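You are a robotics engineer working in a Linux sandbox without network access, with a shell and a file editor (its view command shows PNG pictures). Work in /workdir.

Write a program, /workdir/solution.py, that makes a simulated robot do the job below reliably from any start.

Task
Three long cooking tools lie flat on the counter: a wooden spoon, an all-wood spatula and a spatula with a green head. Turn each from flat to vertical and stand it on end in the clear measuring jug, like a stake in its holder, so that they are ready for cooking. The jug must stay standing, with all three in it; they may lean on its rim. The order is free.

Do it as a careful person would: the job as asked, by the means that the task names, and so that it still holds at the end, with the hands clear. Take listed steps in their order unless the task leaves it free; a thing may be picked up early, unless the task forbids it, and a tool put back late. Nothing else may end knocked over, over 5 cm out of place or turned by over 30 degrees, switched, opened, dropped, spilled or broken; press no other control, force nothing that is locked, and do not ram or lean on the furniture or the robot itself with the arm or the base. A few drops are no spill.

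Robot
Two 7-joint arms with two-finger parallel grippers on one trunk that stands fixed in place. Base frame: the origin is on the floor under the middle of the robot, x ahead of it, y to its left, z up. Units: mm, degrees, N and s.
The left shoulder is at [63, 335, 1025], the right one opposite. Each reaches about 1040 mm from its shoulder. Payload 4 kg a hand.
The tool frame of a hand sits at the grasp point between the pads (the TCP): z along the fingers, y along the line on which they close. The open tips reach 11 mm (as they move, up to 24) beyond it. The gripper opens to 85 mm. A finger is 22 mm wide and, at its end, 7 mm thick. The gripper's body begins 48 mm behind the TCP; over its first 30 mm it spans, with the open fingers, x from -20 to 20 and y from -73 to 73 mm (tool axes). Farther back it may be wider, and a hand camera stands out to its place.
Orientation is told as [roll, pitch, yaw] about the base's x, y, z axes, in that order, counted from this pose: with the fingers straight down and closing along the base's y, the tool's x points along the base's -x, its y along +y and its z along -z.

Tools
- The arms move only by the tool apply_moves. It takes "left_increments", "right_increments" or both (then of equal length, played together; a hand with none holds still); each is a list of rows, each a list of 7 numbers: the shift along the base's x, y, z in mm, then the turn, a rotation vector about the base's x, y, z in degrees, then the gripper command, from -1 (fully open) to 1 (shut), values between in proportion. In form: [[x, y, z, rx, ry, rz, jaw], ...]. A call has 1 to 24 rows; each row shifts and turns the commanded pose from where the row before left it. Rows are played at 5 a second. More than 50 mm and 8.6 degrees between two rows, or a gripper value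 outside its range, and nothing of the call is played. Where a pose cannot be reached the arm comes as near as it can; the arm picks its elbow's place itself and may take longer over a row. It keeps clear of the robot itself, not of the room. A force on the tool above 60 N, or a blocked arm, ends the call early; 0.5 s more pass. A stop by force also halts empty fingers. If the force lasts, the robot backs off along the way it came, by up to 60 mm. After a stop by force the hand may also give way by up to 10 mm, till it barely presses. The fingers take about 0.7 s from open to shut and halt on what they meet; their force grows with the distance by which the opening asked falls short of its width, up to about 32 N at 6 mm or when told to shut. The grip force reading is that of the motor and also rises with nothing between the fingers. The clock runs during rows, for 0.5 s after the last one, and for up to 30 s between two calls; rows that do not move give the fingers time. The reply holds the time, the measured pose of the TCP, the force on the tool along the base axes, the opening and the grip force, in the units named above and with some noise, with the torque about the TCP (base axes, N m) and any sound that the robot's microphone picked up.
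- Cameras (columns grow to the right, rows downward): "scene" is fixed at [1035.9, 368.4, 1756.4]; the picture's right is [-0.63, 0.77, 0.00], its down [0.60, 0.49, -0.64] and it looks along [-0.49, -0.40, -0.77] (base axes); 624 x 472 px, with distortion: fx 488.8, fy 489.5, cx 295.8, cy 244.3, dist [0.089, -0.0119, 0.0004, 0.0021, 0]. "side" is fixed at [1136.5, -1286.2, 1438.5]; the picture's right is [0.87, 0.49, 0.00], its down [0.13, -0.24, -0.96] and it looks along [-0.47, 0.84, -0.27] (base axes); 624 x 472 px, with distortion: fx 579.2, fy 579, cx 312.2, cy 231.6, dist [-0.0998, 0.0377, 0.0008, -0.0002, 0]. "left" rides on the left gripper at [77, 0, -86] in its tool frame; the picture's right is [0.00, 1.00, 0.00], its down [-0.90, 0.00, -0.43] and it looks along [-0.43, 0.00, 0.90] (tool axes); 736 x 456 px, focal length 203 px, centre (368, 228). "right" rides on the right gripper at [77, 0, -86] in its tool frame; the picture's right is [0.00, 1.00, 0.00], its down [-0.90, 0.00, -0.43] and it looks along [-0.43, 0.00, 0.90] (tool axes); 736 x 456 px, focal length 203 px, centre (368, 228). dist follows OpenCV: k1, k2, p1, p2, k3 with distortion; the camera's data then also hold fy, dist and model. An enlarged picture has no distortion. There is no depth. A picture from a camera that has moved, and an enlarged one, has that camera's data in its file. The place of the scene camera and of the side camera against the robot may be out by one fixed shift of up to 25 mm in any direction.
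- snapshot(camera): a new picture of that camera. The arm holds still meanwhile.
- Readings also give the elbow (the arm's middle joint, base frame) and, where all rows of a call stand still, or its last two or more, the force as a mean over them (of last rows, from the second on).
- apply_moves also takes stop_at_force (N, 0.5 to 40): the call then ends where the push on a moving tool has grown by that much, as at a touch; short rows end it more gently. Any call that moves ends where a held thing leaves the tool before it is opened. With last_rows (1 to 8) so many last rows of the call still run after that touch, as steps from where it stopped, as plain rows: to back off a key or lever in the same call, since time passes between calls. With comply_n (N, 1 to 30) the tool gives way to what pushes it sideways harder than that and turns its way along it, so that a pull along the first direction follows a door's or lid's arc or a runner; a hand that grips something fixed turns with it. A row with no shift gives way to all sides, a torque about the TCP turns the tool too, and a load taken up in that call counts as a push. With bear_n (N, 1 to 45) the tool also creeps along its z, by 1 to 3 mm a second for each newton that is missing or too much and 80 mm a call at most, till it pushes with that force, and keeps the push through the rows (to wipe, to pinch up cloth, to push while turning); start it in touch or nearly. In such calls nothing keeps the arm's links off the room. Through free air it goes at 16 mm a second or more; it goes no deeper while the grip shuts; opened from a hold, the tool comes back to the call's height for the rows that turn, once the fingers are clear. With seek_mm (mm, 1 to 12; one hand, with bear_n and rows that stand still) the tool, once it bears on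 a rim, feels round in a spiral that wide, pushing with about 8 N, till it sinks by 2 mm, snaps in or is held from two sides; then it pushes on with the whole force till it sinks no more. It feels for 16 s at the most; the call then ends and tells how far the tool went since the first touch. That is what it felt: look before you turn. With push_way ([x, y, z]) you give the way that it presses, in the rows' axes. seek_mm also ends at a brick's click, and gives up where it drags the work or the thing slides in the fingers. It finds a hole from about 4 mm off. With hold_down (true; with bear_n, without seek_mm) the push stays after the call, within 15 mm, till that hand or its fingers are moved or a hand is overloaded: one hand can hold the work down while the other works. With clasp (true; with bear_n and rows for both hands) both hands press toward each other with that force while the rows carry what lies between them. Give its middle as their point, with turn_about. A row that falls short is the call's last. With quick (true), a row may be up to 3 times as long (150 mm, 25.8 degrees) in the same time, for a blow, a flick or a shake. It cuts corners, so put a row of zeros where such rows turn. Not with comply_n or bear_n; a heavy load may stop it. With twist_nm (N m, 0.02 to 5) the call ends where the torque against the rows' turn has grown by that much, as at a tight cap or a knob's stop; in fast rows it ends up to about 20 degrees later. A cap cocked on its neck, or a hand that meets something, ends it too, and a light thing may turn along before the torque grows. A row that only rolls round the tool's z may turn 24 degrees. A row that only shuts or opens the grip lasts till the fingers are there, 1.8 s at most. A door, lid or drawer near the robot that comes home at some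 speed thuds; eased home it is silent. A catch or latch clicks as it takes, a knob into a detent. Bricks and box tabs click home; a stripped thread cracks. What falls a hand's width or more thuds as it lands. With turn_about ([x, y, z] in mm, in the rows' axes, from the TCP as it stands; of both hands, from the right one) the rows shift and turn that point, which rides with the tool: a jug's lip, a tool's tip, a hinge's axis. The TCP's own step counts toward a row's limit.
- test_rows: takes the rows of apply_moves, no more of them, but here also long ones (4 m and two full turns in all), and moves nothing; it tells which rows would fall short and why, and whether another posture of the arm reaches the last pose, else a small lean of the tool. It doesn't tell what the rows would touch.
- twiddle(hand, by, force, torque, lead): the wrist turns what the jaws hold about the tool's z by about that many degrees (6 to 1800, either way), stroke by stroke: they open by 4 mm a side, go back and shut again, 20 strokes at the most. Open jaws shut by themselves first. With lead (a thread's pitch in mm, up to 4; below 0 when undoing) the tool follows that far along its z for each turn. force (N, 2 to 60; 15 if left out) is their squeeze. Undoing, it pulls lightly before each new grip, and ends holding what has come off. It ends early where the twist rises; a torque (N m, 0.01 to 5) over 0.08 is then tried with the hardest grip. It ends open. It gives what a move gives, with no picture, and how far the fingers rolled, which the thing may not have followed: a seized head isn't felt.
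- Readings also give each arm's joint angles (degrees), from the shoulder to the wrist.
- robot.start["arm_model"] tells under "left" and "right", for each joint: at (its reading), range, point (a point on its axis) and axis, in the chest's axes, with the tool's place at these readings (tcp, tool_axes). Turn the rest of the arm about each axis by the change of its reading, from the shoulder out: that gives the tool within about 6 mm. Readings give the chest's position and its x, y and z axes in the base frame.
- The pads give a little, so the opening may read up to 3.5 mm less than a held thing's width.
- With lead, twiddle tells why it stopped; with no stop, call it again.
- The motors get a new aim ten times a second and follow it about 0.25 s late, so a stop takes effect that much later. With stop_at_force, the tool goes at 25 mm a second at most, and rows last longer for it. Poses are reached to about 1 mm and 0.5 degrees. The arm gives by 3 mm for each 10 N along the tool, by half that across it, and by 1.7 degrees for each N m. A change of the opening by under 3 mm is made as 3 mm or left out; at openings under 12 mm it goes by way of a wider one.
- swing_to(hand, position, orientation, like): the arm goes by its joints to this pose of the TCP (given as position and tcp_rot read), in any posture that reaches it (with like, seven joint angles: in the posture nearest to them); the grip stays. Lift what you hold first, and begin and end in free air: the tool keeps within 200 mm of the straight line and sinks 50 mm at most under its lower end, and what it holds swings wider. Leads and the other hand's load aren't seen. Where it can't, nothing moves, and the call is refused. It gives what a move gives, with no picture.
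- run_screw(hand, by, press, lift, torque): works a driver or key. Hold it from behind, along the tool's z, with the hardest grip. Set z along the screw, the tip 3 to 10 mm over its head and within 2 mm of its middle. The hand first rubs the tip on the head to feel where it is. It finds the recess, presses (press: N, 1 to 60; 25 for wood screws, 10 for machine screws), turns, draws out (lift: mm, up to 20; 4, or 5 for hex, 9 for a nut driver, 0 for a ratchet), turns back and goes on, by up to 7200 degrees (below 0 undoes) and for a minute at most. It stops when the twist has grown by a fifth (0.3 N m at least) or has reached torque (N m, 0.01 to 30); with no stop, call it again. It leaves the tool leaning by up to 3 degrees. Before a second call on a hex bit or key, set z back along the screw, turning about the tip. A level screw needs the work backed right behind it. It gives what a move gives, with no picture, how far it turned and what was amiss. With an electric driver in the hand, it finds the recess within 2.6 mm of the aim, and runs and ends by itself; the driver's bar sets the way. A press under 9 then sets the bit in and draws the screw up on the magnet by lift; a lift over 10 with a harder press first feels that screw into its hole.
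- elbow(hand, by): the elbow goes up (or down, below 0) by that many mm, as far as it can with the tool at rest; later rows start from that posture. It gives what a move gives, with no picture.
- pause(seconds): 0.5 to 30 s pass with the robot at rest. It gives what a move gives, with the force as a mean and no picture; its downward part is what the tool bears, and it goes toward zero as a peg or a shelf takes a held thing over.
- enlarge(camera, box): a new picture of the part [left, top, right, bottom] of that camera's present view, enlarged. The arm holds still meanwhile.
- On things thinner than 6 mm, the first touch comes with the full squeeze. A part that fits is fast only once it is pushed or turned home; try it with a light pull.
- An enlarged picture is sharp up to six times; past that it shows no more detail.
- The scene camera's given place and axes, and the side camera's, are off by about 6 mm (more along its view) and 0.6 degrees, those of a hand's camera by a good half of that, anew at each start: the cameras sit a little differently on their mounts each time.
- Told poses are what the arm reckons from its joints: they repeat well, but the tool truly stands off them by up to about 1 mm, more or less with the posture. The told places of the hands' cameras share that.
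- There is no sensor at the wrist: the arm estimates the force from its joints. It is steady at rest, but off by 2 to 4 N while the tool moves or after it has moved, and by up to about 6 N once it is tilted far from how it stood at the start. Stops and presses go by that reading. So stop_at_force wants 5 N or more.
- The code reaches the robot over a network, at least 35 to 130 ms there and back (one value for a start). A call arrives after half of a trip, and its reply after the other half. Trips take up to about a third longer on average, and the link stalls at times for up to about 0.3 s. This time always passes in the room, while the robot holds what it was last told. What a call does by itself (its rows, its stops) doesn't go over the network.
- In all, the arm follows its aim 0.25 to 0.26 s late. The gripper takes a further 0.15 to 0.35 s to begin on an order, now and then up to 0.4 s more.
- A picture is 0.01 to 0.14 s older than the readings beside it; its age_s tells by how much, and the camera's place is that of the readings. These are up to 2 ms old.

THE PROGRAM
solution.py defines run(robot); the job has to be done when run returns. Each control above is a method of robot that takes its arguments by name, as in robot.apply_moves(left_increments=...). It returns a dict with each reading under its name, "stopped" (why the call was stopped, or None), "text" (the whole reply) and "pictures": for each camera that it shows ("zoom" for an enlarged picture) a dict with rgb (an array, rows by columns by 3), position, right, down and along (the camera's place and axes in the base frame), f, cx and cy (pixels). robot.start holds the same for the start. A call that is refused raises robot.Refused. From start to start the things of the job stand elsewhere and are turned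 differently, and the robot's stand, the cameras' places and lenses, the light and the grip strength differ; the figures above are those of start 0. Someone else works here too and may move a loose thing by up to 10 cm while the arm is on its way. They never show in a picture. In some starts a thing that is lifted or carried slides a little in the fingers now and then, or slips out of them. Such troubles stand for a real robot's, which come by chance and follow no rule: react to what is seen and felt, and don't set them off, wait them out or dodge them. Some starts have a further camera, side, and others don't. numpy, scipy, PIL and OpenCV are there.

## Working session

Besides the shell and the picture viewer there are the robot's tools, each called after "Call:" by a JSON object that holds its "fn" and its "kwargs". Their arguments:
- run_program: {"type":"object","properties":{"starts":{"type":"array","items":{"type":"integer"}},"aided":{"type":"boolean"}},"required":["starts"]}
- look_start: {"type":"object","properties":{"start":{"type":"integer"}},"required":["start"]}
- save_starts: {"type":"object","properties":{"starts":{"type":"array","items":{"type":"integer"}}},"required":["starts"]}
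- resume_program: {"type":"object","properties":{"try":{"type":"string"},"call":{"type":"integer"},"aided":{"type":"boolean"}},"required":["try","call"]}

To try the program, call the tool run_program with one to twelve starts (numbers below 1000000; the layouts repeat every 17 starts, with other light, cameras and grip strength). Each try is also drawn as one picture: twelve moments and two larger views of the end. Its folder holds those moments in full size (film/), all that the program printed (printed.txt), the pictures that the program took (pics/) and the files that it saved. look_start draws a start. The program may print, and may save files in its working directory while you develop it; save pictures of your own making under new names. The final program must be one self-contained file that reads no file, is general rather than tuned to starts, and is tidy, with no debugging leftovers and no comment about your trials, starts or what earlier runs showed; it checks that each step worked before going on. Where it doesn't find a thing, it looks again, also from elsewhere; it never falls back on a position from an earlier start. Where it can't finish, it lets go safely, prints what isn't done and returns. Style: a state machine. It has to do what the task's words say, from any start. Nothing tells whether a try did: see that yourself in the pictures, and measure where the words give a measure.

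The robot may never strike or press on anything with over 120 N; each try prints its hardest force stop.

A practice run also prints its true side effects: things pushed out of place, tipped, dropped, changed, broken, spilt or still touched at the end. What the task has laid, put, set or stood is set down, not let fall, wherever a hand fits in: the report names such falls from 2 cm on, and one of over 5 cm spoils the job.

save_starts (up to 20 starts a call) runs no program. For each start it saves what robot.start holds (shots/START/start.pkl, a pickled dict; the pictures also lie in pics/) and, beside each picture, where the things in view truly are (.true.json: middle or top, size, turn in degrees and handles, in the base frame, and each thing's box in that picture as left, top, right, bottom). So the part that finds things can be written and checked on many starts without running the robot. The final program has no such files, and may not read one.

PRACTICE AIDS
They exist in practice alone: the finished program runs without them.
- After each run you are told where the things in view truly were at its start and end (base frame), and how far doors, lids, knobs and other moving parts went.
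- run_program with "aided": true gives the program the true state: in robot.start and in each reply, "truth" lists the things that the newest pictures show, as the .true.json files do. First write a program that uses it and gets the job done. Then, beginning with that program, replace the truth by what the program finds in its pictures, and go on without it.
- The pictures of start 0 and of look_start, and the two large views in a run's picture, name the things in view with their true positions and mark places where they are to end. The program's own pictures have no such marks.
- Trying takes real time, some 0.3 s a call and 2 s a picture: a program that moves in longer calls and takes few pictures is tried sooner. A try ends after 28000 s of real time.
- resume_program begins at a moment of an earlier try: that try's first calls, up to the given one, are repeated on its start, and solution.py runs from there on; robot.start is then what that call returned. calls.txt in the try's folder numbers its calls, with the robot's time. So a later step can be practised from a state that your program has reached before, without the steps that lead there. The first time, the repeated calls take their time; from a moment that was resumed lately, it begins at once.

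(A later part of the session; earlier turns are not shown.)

Call:
{"fn": "run_program", "kwargs": {"starts": [34,35,36,40,41,43,44,45,46,47,48,49]}}

```text
start 34: the program ran to its end; ended at 243 s after 135 calls; force stops 0; side effects: none; picture: runs/012_start34/film.png
truly, at the start (base frame, mm): wooden spoon middle [702.0, -208.0, 923.0], turned -176.0 degrees; measuring jug top [712.0, 219.0, 919.0], turned -155.0 degrees; wooden spatula middle [792.0, -60.0, 921.0], turned 0.0 degrees; silicone spatula middle [792.0, 50.0, 921.0], turned 0.0 degrees; measuring jug middle [699.0, 213.0, 987.0], turned -155.0 degrees
truly, at the end (base frame, mm): wooden spoon middle [698.0, 269.0, 1065.0], turned -70.0 degrees; measuring jug top [711.0, 219.0, 919.0], turned -155.0 degrees; wooden spatula middle [686.0, 175.0, 1064.0], turned 60.0 degrees; silicone spatula middle [763.0, 234.0, 1049.0], turned -165.0 degrees; measuring jug middle [698.0, 212.0, 987.0], turned -155.0 degrees
truly, parts that move: rear left burner knob turns from 0 (shut) to 180 (open) degrees: 0 at the start, 0 to 0 on the way, 0 at the end; utensil drawer slides from 0 (shut) to 360 (open) mm: 0 at the start, 0 to 0 on the way, 0 at the end; front left burner knob turns from 0 (shut) to 180 (open) degrees: 0 at the start, 0 to 0 on the way, 0 at the end
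green spatula left a=20 g=240 facing=15 lean=15 cost=0.1 
wooden spatula right a=20 g=251 facing=60 lean=-120 cost=0.3 
wooden spoon right a=-20 g=242 facing=15 lean=105 cost=4.3 
All three tools stand in the jug.
t 242.8

start 35: the program ran to its end; ended at 258 s after 147 calls; force stops 0; side effects: none; picture: runs/012_start35/film.png
truly, at the start (base frame, mm): wooden spoon middle [628.0, -252.0, 923.0], turned 10.0 degrees; measuring jug top [615.0, 143.0, 919.0], turned 21.0 degrees; wooden spatula middle [612.0, -111.0, 921.0], turned 170.0 degrees; silicone spatula middle [587.0, 0.0, 921.0], turned 0.0 degrees; oven knob middle [405.0, -665.0, 837.0], turned to 0.0 degrees (shut 0.0, open 270.0); front left burner knob middle [405.0, -515.0, 837.0], turned to 0.0 degrees (shut 0.0, open 180.0); measuring jug middle [629.0, 148.0, 987.0], turned 21.0 degrees; burner grate middle [566.0, -568.0, 931.0], turned -9.0 degrees; rear left burner knob middle [405.0, -435.0, 837.0], turned to 0.0 degrees (shut 0.0, open 180.0); front right burner knob middle [405.0, -865.0, 837.0], turned to 0.0 degrees (shut 0.0, open 180.0)
truly, at the end (base frame, mm): wooden spoon middle [561.0, 166.0, 1065.0], turned -28.0 degrees; measuring jug top [607.0, 142.0, 919.0], turned 22.0 degrees; wooden spatula middle [581.0, 98.0, 1066.0], turned 56.0 degrees; silicone spatula middle [655.0, 157.0, 1050.0], turned -165.0 degrees; measuring jug middle [621.0, 148.0, 987.0], turned 22.0 degrees; oil pourer middle [824.0, -125.0, 1189.0], turned 12.0 degrees; oil pourer middle [835.0, -197.0, 1189.0], turned 12.0 degrees; olive oil bottle middle [824.0, -125.0, 1041.0], turned 12.0 degrees; canola oil bottle middle [835.0, -197.0, 1041.0], turned 12.0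 degrees
truly, parts that move: oven knob turns from 0 (shut) to 270 (open) degrees: 0 at the start, 0 to 0 on the way, 0 at the end; front left burner knob turns from 0 (shut) to 180 (open) degrees: 0 at the start, 0 to 0 on the way, 0 at the end; rear left burner knob turns from 0 (shut) to 180 (open) degrees: 0 at the start, 0 to 0 on the way, 0 at the end; front right burner knob turns from 0 (shut) to 180 (open) degrees: 0 at the start, 0 to 0 on the way, 0 at the end; utensil drawer slides from 0 (shut) to 360 (open) mm: 0 at the start, 0 to 0 on the way, 0 at the end
wooden spatula right a=-10 g=239 facing=45 lean=45 cost=2.6 
moved
green spatula right a=20 g=240 facing=15 lean=15 cost=0.1 
wooden spatula right a=-10 g=216 facing=60 lean=-120 cost=3.8 
wooden spoon right a=10 g=254 facing=16 lean=150 cost=1.4 
All three tools stand in the jug.
t 258.1

start 36: the program ran to its end; ended at 347 s after 182 calls; force stops 0; side effects: none; picture: runs/012_start36/film.png
truly, at the start (base frame, mm): wooden spoon middle [710.0, -200.0, 923.0], turned 0.0 degrees; measuring jug top [820.0, 160.0, 919.0], turned 0.0 degrees; wooden spatula middle [690.0, -116.0, 921.0], turned 176.0 degrees; silicone spatula middle [663.0, 127.0, 921.0], turned 76.0 degrees; measuring jug middle [835.0, 160.0, 987.0], turned 0.0 degrees; rear left burner knob middle [455.0, -385.0, 837.0], turned to 0.0 degrees (shut 0.0, open 180.0)
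truly, at the end (base frame, mm): wooden spoon middle [833.0, 110.0, 1064.0], turned 98.0 degrees; measuring jug top [820.0, 160.0, 919.0], turned 0.0 degrees; wooden spatula middle [767.0, 176.0, 1064.0], turned -17.0 degrees; silicone spatula middle [862.0, 187.0, 1050.0], turned -148.0 degrees
truly, parts that move: rear left burner knob turns from 0 (shut) to 180 (open) degrees: 0 at the start, 0 to 0 on the way, 0 at the end; utensil drawer slides from 0 (shut) to 360 (open) mm: 0 at the start, 0 to 0 on the way, 0 at the end; front left burner knob turns from 0 (shut) to 180 (open) degrees: 0 at the start, 0 to 0 on the way, 0 at the end
wooden spatula right a=-20 g=235 facing=30 lean=30 cost=4.9 
moved
wooden spatula right a=-30 g=86 facing=-180 lean=115 cost=5.1 TURN
green spatula left a=-0 g=215 facing=30 lean=30 cost=1.7 
wooden spatula left a=10 g=247 facing=-15 lean=165 cost=0.9 
wooden spoon right a=10 g=254 facing=59 lean=-75 cost=0.9 
All three tools stand in the jug.
t 346.7

start 40: the program ran to its end; ended at 441 s after 227 calls; force stops 0; side effects: none; picture: runs/012_start40/film.png
truly, at the start (base frame, mm): wooden spoon middle [761.0, -197.0, 923.0], turned 168.0 degrees; measuring jug top [665.0, 189.0, 919.0], turned 32.0 degrees; wooden spatula middle [716.0, -60.0, 921.0], turned 0.0 degrees; silicone spatula middle [735.0, 41.0, 921.0], turned -4.0 degrees; measuring jug middle [677.0, 197.0, 987.0], turned 32.0 degrees
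truly, at the end (base frame, mm): wooden spoon middle [662.0, 239.0, 1065.0], turned -91.0 degrees; measuring jug top [663.0, 187.0, 919.0], turned 32.0 degrees; wooden spatula middle [707.0, 160.0, 1065.0], turned 149.0 degrees; silicone spatula middle [615.0, 173.0, 1051.0], turned 14.0 degrees; measuring jug middle [675.0, 195.0, 987.0], turned 32.0 degrees
truly, parts that move: rear left burner knob turns from 0 (shut) to 180 (open) degrees: 0 at the start, 0 to 0 on the way, 0 at the end; utensil drawer slides from 0 (shut) to 360 (open) mm: 0 at the start, 0 to 0 on the way, 0 at the end; front left burner knob turns from 0 (shut) to 180 (open) degrees: 0 at the start, 0 to 0 on the way, 0 at the end
green spatula left a=30 g=244 facing=0 lean=0 cost=0.2 
Setback in carry: the tool slipped out of the fingers
green spatula right a=10 g=236 facing=15 lean=15 cost=0.5 
wooden spoon right a=-10 g=96 facing=-180 lean=-12 cost=12.5 TURN
moved
wooden spoon right a=-150 g=88 facing=-180 lean=-16 cost=10.4 TURN
Setback in carry: the tool slipped out of the fingers
wooden spoon right a=-20 g=92 facing=-180 lean=17 cost=11.2 TURN
wooden spatula left a=30 g=255 facing=-45 lean=-45 cost=0.6 
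wooden spoon right a=-20 g=214 facing=-15 lean=75 cost=5.7 
All three tools stand in the jug.
t 441.1

start 41: the program ran to its end; ended at 239 s after 135 calls; force stops 0; side effects: none; picture: runs/012_start41/film.png
truly, at the start (base frame, mm): wooden spoon middle [636.0, -220.0, 923.0], turned 0.0 degrees; measuring jug top [617.0, 126.0, 919.0], turned 76.0 degrees; wooden spatula middle [636.0, -110.0, 921.0], turned 0.0 degrees; silicone spatula middle [636.0, 0.0, 921.0], turned 0.0 degrees; measuring jug middle [620.0, 140.0, 987.0], turned 76.0 degrees; front left burner knob middle [455.0, -515.0, 837.0], turned to 0.0 degrees (shut 0.0, open 180.0); oven knob middle [455.0, -665.0, 837.0], turned to 0.0 degrees (shut 0.0, open 270.0); rear left burner knob middle [455.0, -435.0, 837.0], turned to 0.0 degrees (shut 0.0, open 180.0); burner grate middle [616.0, -568.0, 931.0], turned -9.0 degrees
truly, at the end (base frame, mm): wooden spoon middle [628.0, 74.0, 1065.0], turned 104.0 degrees; measuring jug top [617.0, 126.0, 919.0], turned 77.0 degrees; wooden spatula middle [566.0, 138.0, 1064.0], turned -15.0 degrees; silicone spatula middle [660.0, 150.0, 1049.0], turned -150.0 degrees; measuring jug middle [620.0, 140.0, 987.0], turned 77.0 degrees; oil pourer middle [873.0, -125.0, 1189.0], turned 12.0 degrees; oil pourer middle [884.0, -197.0, 1189.0], turned 12.0 degrees
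truly, parts that move: front left burner knob turns from 0 (shut) to 180 (open) degrees: 0 at the start, 0 to 0 on the way, 0 at the end; oven knob turns from 0 (shut) to 270 (open) degrees: 0 at the start, 0 to 0 on the way, 0 at the end; rear left burner knob turns from 0 (shut) to 180 (open) degrees: 0 at the start, 0 to 0 on the way, 0 at the end; utensil drawer slides from 0 (shut) to 360 (open) mm: 0 at the start, 0 to 0 on the way, 0 at the end
green spatula right a=20 g=240 facing=30 lean=30 cost=0.1 
wooden spatula right a=20 g=251 facing=-15 lean=165 cost=0.2 
wooden spoon right a=10 g=254 facing=15 lean=-75 cost=0.9 
All three tools stand in the jug.
t 238.9

start 43: the program ran to its end; ended at 818 s after 410 calls; force stops 0; side effects: none; picture: runs/012_start43/film.png
truly, at the start (base frame, mm): wooden spoon middle [753.0, -120.0, 923.0], turned 0.0 degrees; measuring jug top [741.0, 289.0, 919.0], turned 51.0 degrees; wooden spatula middle [714.0, -27.0, 921.0], turned 175.0 degrees; silicone spatula middle [753.0, 100.0, 921.0], turned 0.0 degrees; rear left burner knob middle [455.0, -335.0, 837.0], turned to 0.0 degrees (shut 0.0, open 180.0); front left burner knob middle [455.0, -415.0, 837.0], turned to 0.0 degrees (shut 0.0, open 180.0)
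truly, at the end (base frame, mm): wooden spoon middle [751.0, 239.0, 1065.0], turned 102.0 degrees; measuring jug top [741.0, 289.0, 919.0], turned 51.0 degrees; wooden spatula middle [691.0, 305.0, 1065.0], turned -14.0 degrees; silicone spatula middle [783.0, 316.0, 1049.0], turned -150.0 degrees; measuring jug middle [750.0, 300.0, 987.0], turned 51.0 degrees
truly, parts that move: rear left burner knob turns from 0 (shut) to 180 (open) degrees: 0 at the start, 0 to 0 on the way, 0 at the end; front left burner knob turns from 0 (shut) to 180 (open) degrees: 0 at the start, 0 to 0 on the way, 0 at the end; utensil drawer slides from 0 (shut) to 360 (open) mm: 0 at the start, 0 to 0 on the way, 0 at the end
wooden spatula right a=-160 g=90 facing=-180 lean=-5 cost=14.9 TURN
wooden spatula left a=-10 g=94 facing=-180 lean=-4 cost=14.9 TURN
wooden spatula right a=-160 g=90 facing=-180 lean=-4 cost=15.0 TURN
wooden spatula left a=-20 g=90 facing=-180 lean=-3 cost=15.2 TURN
wooden spatula right a=-160 g=90 facing=-180 lean=-2 cost=15.4 TURN
wooden spatula left a=-160 g=90 facing=-180 lean=-1 cost=15.8 TURN
wooden spatula right a=-160 g=90 facing=-180 lean=0 cost=16.0 TURN
wooden spatula left a=-160 g=90 facing=-180 lean=-0 cost=16.2 TURN
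green spatula left a=20 g=240 facing=30 lean=30 cost=0.1 
wooden spatula left a=-10 g=94 facing=-180 lean=-119 cost=2.0 TURN
wooden spatula left a=20 g=251 facing=-15 lean=165 cost=0.4 
wooden spoon right a=10 g=254 facing=15 lean=-75 cost=1.2 
All three tools stand in the jug.
t 818.3

start 44: the program ran to its end; ended at 263 s after 143 calls; force stops 0; side effects: none; picture: runs/012_start44/film.png
truly, at the start (base frame, mm): wooden spoon middle [701.0, -174.0, 923.0], turned -12.0 degrees; measuring jug top [744.0, 156.0, 919.0], turned -179.0 degrees; wooden spatula middle [717.0, -60.0, 921.0], turned 0.0 degrees; silicone spatula middle [717.0, 50.0, 921.0], turned 0.0 degrees; measuring jug middle [729.0, 156.0, 987.0], turned -179.0 degrees; rear left burner knob middle [505.0, -385.0, 837.0], turned to 0.0 degrees (shut 0.0, open 180.0)
truly, at the end (base frame, mm): wooden spoon middle [732.0, 209.0, 1065.0], turned -70.0 degrees; measuring jug top [743.0, 159.0, 919.0], turned 180.0 degrees; wooden spatula middle [717.0, 115.0, 1064.0], turned 61.0 degrees; silicone spatula middle [800.0, 161.0, 1048.0], turned 177.0 degrees; measuring jug middle [729.0, 159.0, 987.0], turned 180.0 degrees
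truly, parts that move: rear left burner knob turns from 0 (shut) to 180 (open) degrees: 0 at the start, 0 to 0 on the way, 0 at the end; utensil drawer slides from 0 (shut) to 360 (open) mm: 0 at the start, 0 to 0 on the way, 0 at the end; front left burner knob turns from 0 (shut) to 180 (open) degrees: 0 at the start, 0 to 0 on the way, 0 at the end
green spatula left a=20 g=240 facing=0 lean=0 cost=0.1 
moved
green spatula left a=20 g=240 facing=0 lean=0 cost=0.1 
wooden spatula right a=20 g=251 facing=60 lean=-120 cost=0.3 
wooden spoon right a=10 g=254 facing=15 lean=105 cost=0.6 
All three tools stand in the jug.
t 263.1

start 45: the program ran to its end; ended at 218 s after 120 calls; force stops 0; side effects: none; picture: runs/012_start45/film.png
truly, at the start (base frame, mm): wooden spoon middle [760.0, -205.0, 923.0], turned 0.0 degrees; measuring jug top [870.0, 155.0, 919.0], turned 0.0 degrees; wooden spatula middle [760.0, -95.0, 921.0], turned 0.0 degrees; silicone spatula middle [690.0, 120.0, 921.0], turned -83.0 degrees; oven knob middle [505.0, -615.0, 837.0], turned to 0.0 degrees (shut 0.0, open 270.0); front left burner knob middle [505.0, -465.0, 837.0], turned to 0.0 degrees (shut 0.0, open 180.0); burner grate middle [666.0, -518.0, 931.0], turned -9.0 degrees; rear left burner knob middle [505.0, -385.0, 837.0], turned to 0.0 degrees (shut 0.0, open 180.0)
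truly, at the end (base frame, mm): wooden spoon middle [871.0, 101.0, 1064.0], turned 86.0 degrees; measuring jug top [871.0, 154.0, 919.0], turned 1.0 degrees; wooden spatula middle [832.0, 188.0, 1064.0], turned -45.0 degrees; silicone spatula middle [922.0, 153.0, 1051.0], turned 179.0 degrees
truly, parts that move: oven knob turns from 0 (shut) to 270 (open) degrees: 0 at the start, 0 to 0 on the way, 0 at the end; front left burner knob turns from 0 (shut) to 180 (open) degrees: 0 at the start, 0 to 0 on the way, 0 at the end; rear left burner knob turns from 0 (shut) to 180 (open) degrees: 0 at the start, 0 to 0 on the way, 0 at the end; utensil drawer slides from 0 (shut) to 360 (open) mm: 0 at the start, 0 to 0 on the way, 0 at the end
green spatula left a=10 g=236 facing=0 lean=0 cost=1.9 
wooden spatula left a=30 g=255 facing=-45 lean=135 cost=0.9 
wooden spoon right a=10 g=254 facing=44 lean=-90 cost=0.8 
All three tools stand in the jug.
t 217.9

start 46: the program ran to its end; ended at 265 s after 144 calls; force stops 0; side effects: none; picture: runs/012_start46/film.png
truly, at the start (base frame, mm): wooden spoon middle [672.0, -149.0, 923.0], turned -176.0 degrees; measuring jug top [607.0, 198.0, 919.0], turned 113.0 degrees; wooden spatula middle [633.0, -60.0, 921.0], turned 0.0 degrees; silicone spatula middle [633.0, 50.0, 921.0], turned 0.0 degrees; measuring jug middle [601.0, 211.0, 987.0], turned 113.0 degrees; oven knob middle [455.0, -615.0, 837.0], turned to 0.0 degrees (shut 0.0, open 270.0); front left burner knob middle [455.0, -465.0, 837.0], turned to 0.0 degrees (shut 0.0, open 180.0); burner grate middle [616.0, -518.0, 931.0], turned -9.0 degrees; rear left burner knob middle [455.0, -385.0, 837.0], turned to 0.0 degrees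 (shut 0.0, open 180.0)
truly, at the end (base frame, mm): wooden spoon middle [577.0, 244.0, 1065.0], turned -58.0 degrees; measuring jug top [605.0, 200.0, 919.0], turned 111.0 degrees; wooden spatula middle [570.0, 163.0, 1063.0], turned 47.0 degrees; silicone spatula middle [654.0, 196.0, 1049.0], turned 178.0 degrees; measuring jug middle [600.0, 214.0, 987.0], turned 111.0 degrees; oil pourer middle [870.0, -75.0, 1189.0], turned 12.0 degrees; oil pourer middle [881.0, -147.0, 1189.0], turned 12.0 degrees
truly, parts that move: oven knob turns from 0 (shut) to 270 (open) degrees: 0 at the start, 0 to 0 on the way, 0 at the end; front left burner knob turns from 0 (shut) to 180 (open) degrees: 0 at the start, 0 to 0 on the way, 0 at the end; rear left burner knob turns from 0 (shut) to 180 (open) degrees: 0 at the start, 0 to 0 on the way, 0 at the end; utensil drawer slides from 0 (shut) to 360 (open) mm: 0 at the start, 0 to 0 on the way, 0 at the end
green spatula left a=20 g=240 facing=0 lean=0 cost=0.1 
wooden spoon right a=-10 g=218 facing=30 lean=120 cost=3.4 
wooden spatula right a=10 g=247 facing=45 lean=-135 cost=0.6 
All three tools stand in the jug.
t 264.4

start 47: the program ran to its end; ended at 419 s after 211 calls; force stops 0; side effects: measuring jug was pushed out of place; picture: runs/012_start47/film.png
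truly, at the start (base frame, mm): wooden spoon middle [789.0, -208.0, 923.0], turned -3.0 degrees; measuring jug top [795.0, 196.0, 919.0], turned 177.0 degrees; wooden spatula middle [760.0, -91.0, 921.0], turned 0.0 degrees; silicone spatula middle [738.0, 34.0, 921.0], turned 176.0 degrees; oven knob middle [505.0, -615.0, 837.0], turned to 0.0 degrees (shut 0.0, open 270.0); front left burner knob middle [505.0, -465.0, 837.0], turned to 0.0 degrees (shut 0.0, open 180.0); rear left burner knob middle [505.0, -385.0, 837.0], turned to 0.0 degrees (shut 0.0, open 180.0); burner grate middle [666.0, -518.0, 931.0], turned -9.0 degrees; front right burner knob middle [505.0, -815.0, 837.0], turned to 0.0 degrees (shut 0.0, open 180.0)
truly, at the end (base frame, mm): wooden spoon middle [823.0, 226.0, 1064.0], turned -57.0 degrees; measuring jug top [848.0, 182.0, 919.0], turned -166.0 degrees; wooden spatula middle [904.0, 201.0, 1063.0], turned -173.0 degrees; silicone spatula middle [818.0, 143.0, 1049.0], turned 51.0 degrees
truly, parts that move: oven knob turns from 0 (shut) to 270 (open) degrees: 0 at the start, 0 to 0 on the way, 0 at the end; front left burner knob turns from 0 (shut) to 180 (open) degrees: 0 at the start, 0 to 0 on the way, 0 at the end; rear left burner knob turns from 0 (shut) to 180 (open) degrees: 0 at the start, 0 to 0 on the way, 0 at the end; front right burner knob turns from 0 (shut) to 180 (open) degrees: 0 at the start, 0 to 0 on the way, 0 at the end; utensil drawer slides from 0 (shut) to 360 (open) mm: 0 at the start, 0 to 0 on the way, 0 at the end
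green spatula left a=-30 g=147 facing=-180 lean=-94 cost=6.8 TURN
moved
green spatula left a=-40 g=189 facing=-180 lean=-94 cost=6.1 TURN
wooden spatula left a=20 g=228 facing=0 lean=0 cost=3.3 
Setback in grasp: the hand fell short of its goal
wooden spatula left a=20 g=228 facing=0 lean=0 cost=4.8 
green spatula right a=20 g=240 facing=60 lean=-120 cost=1.9 
Setback in grasp: the hand fell short of its goal
green spatula right a=30 g=244 facing=45 lean=-135 cost=2.8 
wooden spoon right a=10 g=254 facing=30 lean=120 cost=2.4 
All three tools stand in the jug.
t 419.2

start 48: the program ran to its end; ended at 249 s after 136 calls; force stops 0; side effects: none; picture: runs/012_start48/film.png
truly, at the start (base frame, mm): wooden spoon middle [746.0, -252.0, 923.0], turned -2.0 degrees; measuring jug top [817.0, 44.0, 919.0], turned 96.0 degrees; wooden spatula middle [710.0, -156.0, 921.0], turned 0.0 degrees; silicone spatula middle [616.0, 80.0, 921.0], turned 42.0 degrees; rear left burner knob middle [455.0, -435.0, 837.0], turned to 0.0 degrees (shut 0.0, open 180.0); front left burner knob middle [455.0, -515.0, 837.0], turned to 0.0 degrees (shut 0.0, open 180.0)
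truly, at the end (base frame, mm): wooden spoon middle [807.0, 95.0, 1065.0], turned -72.0 degrees; measuring jug top [817.0, 44.0, 919.0], turned 96.0 degrees; wooden spatula middle [772.0, 19.0, 1064.0], turned 33.0 degrees; silicone spatula middle [867.0, 44.0, 1050.0], turned -179.0 degrees
truly, parts that move: rear left burner knob turns from 0 (shut) to 180 (open) degrees: 0 at the start, 0 to 0 on the way, 0 at the end; front left burner knob turns from 0 (shut) to 180 (open) degrees: 0 at the start, 0 to 0 on the way, 0 at the end; utensil drawer slides from 0 (shut) to 360 (open) mm: 0 at the start, 0 to 0 on the way, 0 at the end
green spatula left a=10 g=236 facing=0 lean=0 cost=0.3 
wooden spatula right a=10 g=247 facing=30 lean=-150 cost=0.3 
wooden spoon right a=20 g=258 facing=15 lean=105 cost=0.9 
All three tools stand in the jug.
t 249.3

start 49: the program ran to its end; ended at 526 s after 276 calls; force stops 0; side effects: none; picture: runs/012_start49/film.png
truly, at the start (base frame, mm): wooden spoon middle [644.0, -260.0, 923.0], turned -173.0 degrees; measuring jug top [721.0, 149.0, 919.0], turned -4.0 degrees; wooden spatula middle [673.0, -136.0, 921.0], turned -179.0 degrees; silicone spatula middle [642.0, 1.0, 921.0], turned -161.0 degrees; oven knob middle [455.0, -665.0, 837.0], turned to 0.0 degrees (shut 0.0, open 270.0); front left burner knob middle [455.0, -515.0, 837.0], turned to 0.0 degrees (shut 0.0, open 180.0); rear left burner knob middle [455.0, -435.0, 837.0], turned to 0.0 degrees (shut 0.0, open 180.0); burner grate middle [616.0, -568.0, 931.0], turned -9.0 degrees; measuring jug middle [736.0, 148.0, 987.0], turned -4.0 degrees
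truly, at the end (base frame, mm): wooden spoon middle [720.0, 97.0, 1065.0], turned 88.0 degrees; measuring jug top [722.0, 148.0, 919.0], turned -3.0 degrees; wooden spatula middle [660.0, 152.0, 1063.0], turned -8.0 degrees; silicone spatula middle [772.0, 145.0, 1050.0], turned 180.0 degrees; measuring jug middle [737.0, 147.0, 987.0], turned -3.0 degrees; oil pourer middle [891.0, -125.0, 1189.0], turned 12.0 degrees; oil pourer middle [902.0, -197.0, 1189.0], turned 12.0 degrees
truly, parts that move: oven knob turns from 0 (shut) to 270 (open) degrees: 0 at the start, 0 to 0 on the way, 0 at the end; front left burner knob turns from 0 (shut) to 180 (open) degrees: 0 at the start, 0 to 0 on the way, 0 at the end; rear left burner knob turns from 0 (shut) to 180 (open) degrees: 0 at the start, 0 to 0 on the way, 0 at the end; utensil drawer slides from 0 (shut) to 360 (open) mm: 0 at the start, 0 to 0 on the way, 0 at the end
green spatula right a=-10 g=109 facing=-180 lean=139 cost=1.4 TURN
Setback in grasp: the green spatula is not where it was
green spatula right a=-20 g=105 facing=-180 lean=109 cost=2.9 TURN
Setback in carry: the tool slipped out of the fingers
green spatula right a=-160 g=105 facing=-180 lean=124 cost=3.8 TURN
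green spatula left a=20 g=240 facing=15 lean=15 cost=0.6 
wooden spatula right a=-10 g=216 facing=45 lean=-135 cost=3.8 
Setback in carry: the tool slipped out of the fingers
wooden spoon right a=-10 g=246 facing=-0 lean=-90 cost=1.6 
Setback in carry: the tool slipped out of the fingers
wooden spoon right a=-10 g=246 facing=-0 lean=-90 cost=3.0 
wooden spatula left a=-20 g=90 facing=-180 lean=-61 cost=1.1 TURN
wooden spatula right a=10 g=247 facing=-15 lean=165 cost=1.1 
All three tools stand in the jug.
t 525.8
```

```bash
cd /workdir && cat /tmp/p0.txt /tmp/p1.txt /tmp/p2.txt /tmp/p3.txt | cut -c1-200; grep -v -E "  pic |search_lying" runs/012_start47/trace.txt | cut -c1-150 | sed -n '8,120p'
```

```text
6 back 932 jug [665. 189.] [('wooden spoon', array([702., -38.]), 108)] 0
bad 1 of 135 turns 26 s 431
0 back 966 jug [712. 219.] [('green spatula', array([777., 131.]), 174)] 2
10 back 951 jug [744. 156.] [('green spatula', array([794.,  64.]), 173)] 2
bad 2 of 81 turns 18 s 249
      swing_to right 18.2 [ 473. -264. 1256.] [  2.   3. -15.  69.  11.  90. -43.] off 4.0 F [-0.8, 1.4, 0.2] w 85.1  
      swing_to right 20.0 [ 467. -153. 1260.] [ 24.   4.  -8.  69.  12.  85. -25.] off 8.0 F [0.4, -0.1, 0.6] w 85.1  
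    * find_jug (array([801., 200.]), np.float64(177.0)) q 0.49
   -> wooden spoon lies [ 793. -211.  921.] az 176 lean 90.0
   -> wooden spatula lies [761. -92. 921.] az -180 lean 90.0
   -> green spatula lies [741.  33. 921.] az -4 lean 90.0
CHOOSE 20.0
   green spatula left a=-30 g=147 facing=-180 lean=-94 cost=6.8 TURN
APPROACH 20.0
      swing_to right 30.5 [ 490. -112. 1164.] [ 12.  11.  -8.  76. -13.  77.  17.] off 3.0 F [0.9, 0.4, 0.7] w 85.1  
      swing_to right 33.4 [ 544. -101. 1112.] [  2.  19.  -4.  83. -38.  68.  61.] off 2.0 F [-0.3, 0.6, 2.4] w 85.1  
      swing_to right 36.3 [ 634. -157. 1078.] [ -8.  27.  -2.  90. -62.  60. 104.] off 2.0 F [-0.3, 0.8, 2.4] w 85.1  
      apply_moves left 37.7 [ 467.  173. 1259.] [ 24.   2.  -4.  71.  10.  84. -22.] off 1 F [2.8, 1.3, -1.2] w 39.9  
      swing_to left 40.5 [ 755.   32. 1032.] [ 27.  45.  -1.  49.  14.  59. -28.] off 1.0 F [2.1, 1.3, 1.4] w 39.9  
GRASP 40.5
    * see_lying 1.5 q 0.37
      apply_moves left 42.7 [757.  33. 982.] [ 28.  47.   0.  55.  15.  51. -31.] off 3 F [3.6, 0.9, 0.6] w 39.9  
      apply_moves left 44.0 [758.  34. 962.] [ 28.  47.   1.  58.  16.  48. -32.] off 1 F [2.3, 2.6, 2.2] w 39.9  
      apply_moves left 47.6 [757.  33. 940.] [ 28.  48.   1.  59.  16.  46. -32.] off 15 F [2.9, 2.1, 3.7] w 39.9 stopped in row 15 (left hand): the f
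      apply_moves left 48.4 [757.  33. 942.] [ 28.  48.   1.  59.  15.  46. -32.] off 1 F [3.5, 1.9, -0.1] w 39.9  
    * see_lying 17.9 q 0.32
      apply_moves left 49.9 [ 757.   34. 1032.] [ 27.  46.  -0.  48.  14.  59. -28.] off 4 F [4.2, 2.1, 0.1] w 39.9  
CHOOSE 49.9
   green spatula left a=-40 g=189 facing=-180 lean=-94 cost=6.1 TURN
APPROACH 49.9
      swing_to right 53.9 [ 548. -101. 1158.] [  3.   4.  -3. 106. -60.  41.  81.] off 3.0 F [0.1, 0.8, 1.8] w 85.1  
      swing_to left 55.3 [ 770.   28. 1078.] [ 28.  45.   0.  41.  14.  63. -27.] off 1.0 F [1.9, 1.5, 1.0] w 39.9  
      swing_to left 56.2 [ 801.   28. 1086.] [ 27.  48.  -2.  37.  17.  61. -27.] off 1.0 F [5.2, 3.3, 1.8] w 39.9  
      swing_to left 57.3 [ 852.   30. 1031.] [ 25.  55.  -3.  35.  20.  54. -28.] off 0.0 F [3.8, 1.1, 0.7] w 39.9  
GRASP 57.3
    * see_lying 1.0 q 0.27
      apply_moves left 59.3 [849.  28. 981.] [ 25.  55.  -1.  44.  21.  45. -31.] off 2 F [3.8, 1.1, 2.0] w 39.9  
      apply_moves left 60.6 [849.  29. 961.] [ 26.  56.  -0.  45.  21.  44. -33.] off 1 F [6.5, 2.7, 2.0] w 39.9  
      apply_moves left 64.2 [850.  29. 940.] [ 26.  57.   0.  48.  21.  40. -33.] off 15 F [3.3, 2.5, 2.2] w 39.9 stopped in row 15 (left hand): the f
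      apply_moves left 65.0 [850.  29. 942.] [ 26.  57.   0.  48.  21.  40. -33.] off 1 F [4.0, 3.3, -0.5] w 39.9  
    * see_lying 0.6 q 0.24
      apply_moves left 66.5 [850.  29. 942.] [ 26.  57.   0.  48.  21.  40. -33.] off 1 F [3.9, 3.3, -0.7] w 16.8  
CARRY 66.5
      apply_moves left 68.4 [ 850.   30. 1031.] [ 25.  54.  -2.  36.  19.  53. -28.] off 7 F [4.3, 4.2, -2.1] w 16.8  
      swing_to left 71.1 [ 801.    8. 1103.] [22. 52. -2. 24. -2. 70. 10.] off 3.0 F [3.2, 3.0, -0.9] w 16.5  
      swing_to left 73.7 [ 653.  -19. 1048.] [ 17.  48.  -1.  40. -29.  83.  43.] off 2.0 F [2.9, 2.5, 1.8] w 16.5  
      swing_to left 76.7 [ 684.   31. 1030.] [  8.  52.  -2.  40. -38.  84.  87.] off 3.0 F [0.0, 0.3, 2.4] w 15.8  
LAY_DOWN 76.7
      swing_to left 78.3 [ 684.   31. 1031.] [  8.  52.  -2.  40. -38.  85.  87.] off 1.0 F [3.2, 0.9, 1.3] w 16.8  
      swing_to left 79.1 [ 684.   31. 1031.] [  8.  52.  -2.  40. -38.  85.  87.] off 2.0 F [2.1, 1.0, 1.6] w 17.2  
      swing_to left 80.0 [ 684.   31. 1032.] [  8.  52.  -2.  40. -38.  85.  87.] off 3.0 F [2.2, 0.8, 2.2] w 16.8  
      apply_moves left 81.8 [683.  33. 956.] [  7.  54.  -4.  51. -39.  74.  95.] off 6 F [1.9, 2.6, 2.6] w 16.8  
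      apply_moves left 84.8 [684.  31. 941.] [  8.  55.  -3.  51. -39.  74.  96.] off 11 F [0.9, 1.8, 4.2] w 16.5 stopped in row 11 (left hand): the f
      apply_moves left 86.0 [684.  31. 941.] [  8.  55.  -3.  51. -39.  74.  96.] off 1 F [1.5, 2.0, 3.1] w 40.3  
      apply_moves left 87.3 [ 683.   32. 1030.] [  8.  52.  -3.  40. -37.  84.  87.] off 4 F [0.4, 2.1, 1.7] w 40.3  
SURVEY 87.3
      swing_to left 90.8 [ 575.   73. 1149.] [ 18.  27.  -2.  56. -14.  84.  33.] off 0.0 F [3.4, 0.7, 0.9] w 40.3  
      swing_to left 94.3 [ 467.  173. 1260.] [ 30.   2.   2.  71.   9.  84. -21.] off 2.0 F [5.8, -0.8, 1.2] w 40.3  
      swing_to right 97.7 [ 475.  -71. 1183.] [ 14.   4.  -5.  88. -24.  63.  28.] off 4.0 F [0.1, 1.1, 3.0] w 85.1  
      swing_to right 101.0 [ 467. -153. 1259.] [ 24.   3.  -7.  69.  11.  85. -25.] off 7.0 F [-0.5, 1.7, 0.0] w 85.1  
    * find_jug (array([828., 199.]), np.float64(168.0)) q 0.49
   -> wooden spoon lies [ 792. -210.  921.] az 176 lean 90.0
   -> wooden spatula lies [761. -92. 921.] az -180 lean 90.0
   -> green spatula lies [690.  89. 921.] az -94 lean 90.0
CHOOSE 101.0
   wooden spatula left a=20 g=228 facing=0 lean=0 cost=3.3 
APPROACH 101.0
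      swing_to right 110.7 [ 591. -116. 1214.] [  3.  20.  -6.  61. -28.  79.  29.] off 2.0 F [-0.5, 0.8, 2.0] w 85.1  
      swing_to right 114.2 [ 772. -249. 1248.] [-17.  37.  -2.  54. -68.  71.  84.] off 2.0 F [-1.2, 2.2, 3.7] w 85.1  
      apply_moves left 115.1 [ 466.  173. 1260.] [ 30.   2.   2.  71.   9.  84. -22.] off 1 F [3.3, 2.8, 1.0] w 34.3  
      swing_to left 118.6 [ 565.   82. 1226.] [32. 21. -1. 51. 12. 87. 33.] off 2.0 F [2.7, 1.6, 1.5] w 34.3  
      swing_to left 122.1 [ 640.  -11. 1147.] [36. 40.  0. 33. 12. 88. 87.] off 1.0 F [2.9, 3.3, -0.1] w 34.3  
      swing_to left 125.5 [ 681.  -92. 1032.] [ 39.  61.  -5.  12.  17.  92. 142.] off 5.0 F [3.9, 3.3, 1.1] w 34.3  
GRASP 125.5
    * see_lying 2.3 q 0.5
      apply_moves left 127.6 [677. -90. 982.] [ 39.  56.  -1.  32.  14.  77. 139.] off 3 F [3.6, 0.8, -1.2] w 34.3  
      apply_moves left 129.0 [676. -91. 961.] [ 39.  56.  -1.  36.  14.  73. 138.] off 1 F [2.8, 2.6, 3.0] w 34.3  
      apply_moves left 132.5 [676. -91. 941.] [ 39.  56.  -1.  41.  14.  68. 137.] off 15 F [1.1, 2.4, 8.3] w 35.3  
  SETBACK the hand fell short of its goal
RECOVER 132.5
      apply_moves left 134.1 [676. -91. 941.] [ 39.  56.  -1.  41.  14.  68. 137.] off 1 F [2.8, 1.3, 0.9] w 39.6  
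      apply_moves left 135.4 [ 676.  -90. 1022.] [ 39.  57.  -2.  23.  14.  85. 141.] off 4 F [2.9, 2.5, 0.5] w 39.6  
SURVEY 135.4
      swing_to left 138.9 [ 635.   -6. 1137.] [35. 38. -2. 39. 13. 85. 87.] off 1.0 F [3.3, -0.1, 0.1] w 39.6  
      swing_to left 142.4 [ 562.   86. 1218.] [32. 20.  0. 55. 10. 85. 33.] off 1.0 F [4.4, -0.1, -0.5] w 39.6  
      swing_to left 145.8 [ 467.  173. 1259.] [ 30.   2.   3.  71.   9.  84. -21.] off 3.0 F [3.2, 2.2, 0.0] w 39.6  
      swing_to right 149.3 [ 592. -111. 1212.] [  6.  20.  -2.  62. -28.  78.  30.] off 1.0 F [-0.9, 0.7, 2.8] w 85.1  
      swing_to right 152.8 [ 466. -153. 1259.] [ 30.   3.  -0.  69.  10.  85. -24.] off 1.0 F [1.2, 0.6, 0.5] w 85.1  
    * find_jug (array([828., 199.]), np.float64(168.0)) q 0.5
   -> wooden spoon lies [ 792. -211.  921.] az 176 lean 90.0
   -> wooden spatula lies [760. -92. 921.] az -180 lean 90.0
   -> green spatula lies [690.  89. 921.] az -94 lean 90.0
CHOOSE 152.8
   wooden spatula left a=20 g=228 facing=0 lean=0 cost=4.8 
APPROACH 152.8
      swing_to right 162.4 [ 591. -111. 1213.] [  6.  20.  -2.  62. -28.  78.  30.] off 2.0 F [-1.7, 1.5, 2.2] w 85.1  
      swing_to right 165.9 [ 773. -249. 1249.] [-18.  37.  -3.  53. -67.  71.  84.] off 3.0 F [-1.3, 2.2, 2.8] w 85.1  
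      apply_moves left 167.1 [ 467.  173. 1260.] [ 30.   2.   3.  71.   9.  84. -21.] off 1 F [5.0, 2.1, -0.6] w 34.6  
      swing_to left 170.6 [ 565.   82. 1227.] [32. 21. -0. 52. 11. 86. 33.] off 2.0 F [4.4, 2.5, 1.2] w 34.6  
      swing_to left 174.0 [ 640.  -12. 1148.] [36. 41. -1. 33. 13. 89. 87.] off 2.0 F [1.0, 2.1, 2.3] w 34.6  
      swing_to left 177.5 [ 681.  -93. 1032.] [ 39.  60.  -3.  14.  15.  90. 142.] off 3.0 F [3.0, 3.8, 0.5] w 34.6  
GRASP 177.5
    * see_lying 2.6 q 0.5
      apply_moves left 179.6 [676. -90. 982.] [ 39.  56.  -0.  33.  13.  76. 139.] off 3 F [3.6, 1.5, -0.7] w 34.6  
      apply_moves left 181.0 [676. -90. 961.] [ 39.  56.  -0.  36.  13.  73. 138.] off 1 F [3.4, 2.4, 0.9] w 34.6  
      apply_moves left 184.4 [676. -90. 940.] [ 39.  56.  -0.  40.  14.  70. 138.] off 15 F [1.6, 2.9, 4.1] w 34.6 stopped in row 14 (left hand): the 
      apply_moves left 185.1 [676. -90. 943.] [ 39.  56.  -0.  39.  14.  70. 138.] off 1 F [2.8, 3.3, 1.7] w 34.6  
    * see_lying 1.1 q 0.4
      apply_moves left 186.6 [676. -90. 943.] [ 39.  56.  -0.  39.  14.  70. 138.] off 1 F [2.9, 3.4, 1.7] w 12.5  
CARRY 186.6
      apply_moves left 188.5 [ 675.  -91. 1032.] [ 39.  58.  -1.  19.  13.  88. 142.] off 7 F [2.7, 1.8, -2.0] w 12.5  
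      swing_to left 191.8 [ 650. -122. 1025.] [44. 56.  4. 25. 10. 84. 91.] off 2.0 F [3.2, 2.3, 1.4] w 12.5  
      swing_to left 194.2 [ 688. -107. 1078.] [46. 51. 12. 29. 11. 75. 58.] off 3.0 F [4.2, 2.3, 0.2] w 12.5  
      swing_to left 196.7 [ 722.  -88. 1141.] [46. 47. 14. 33. 16. 67. 24.] off 0.0 F [3.0, 2.4, -1.6] w 12.5  
      swing_to left 200.2 [ 773.   26. 1313.] [ 43.  36.  25.  36.  13.  57. -31.] off 1.0 F [3.9, 3.1, 0.0] w 12.5  
AIM 200.2
    * find_held a 20.8 was 20.0 tip [-202.    0.  100.] was [-206.   -0.   98.] q 0.39
    * find_jug (array([822., 206.]), np.float64(174.0)) q 0.4cat: /tmp/p3.txt: No such file or directory
```

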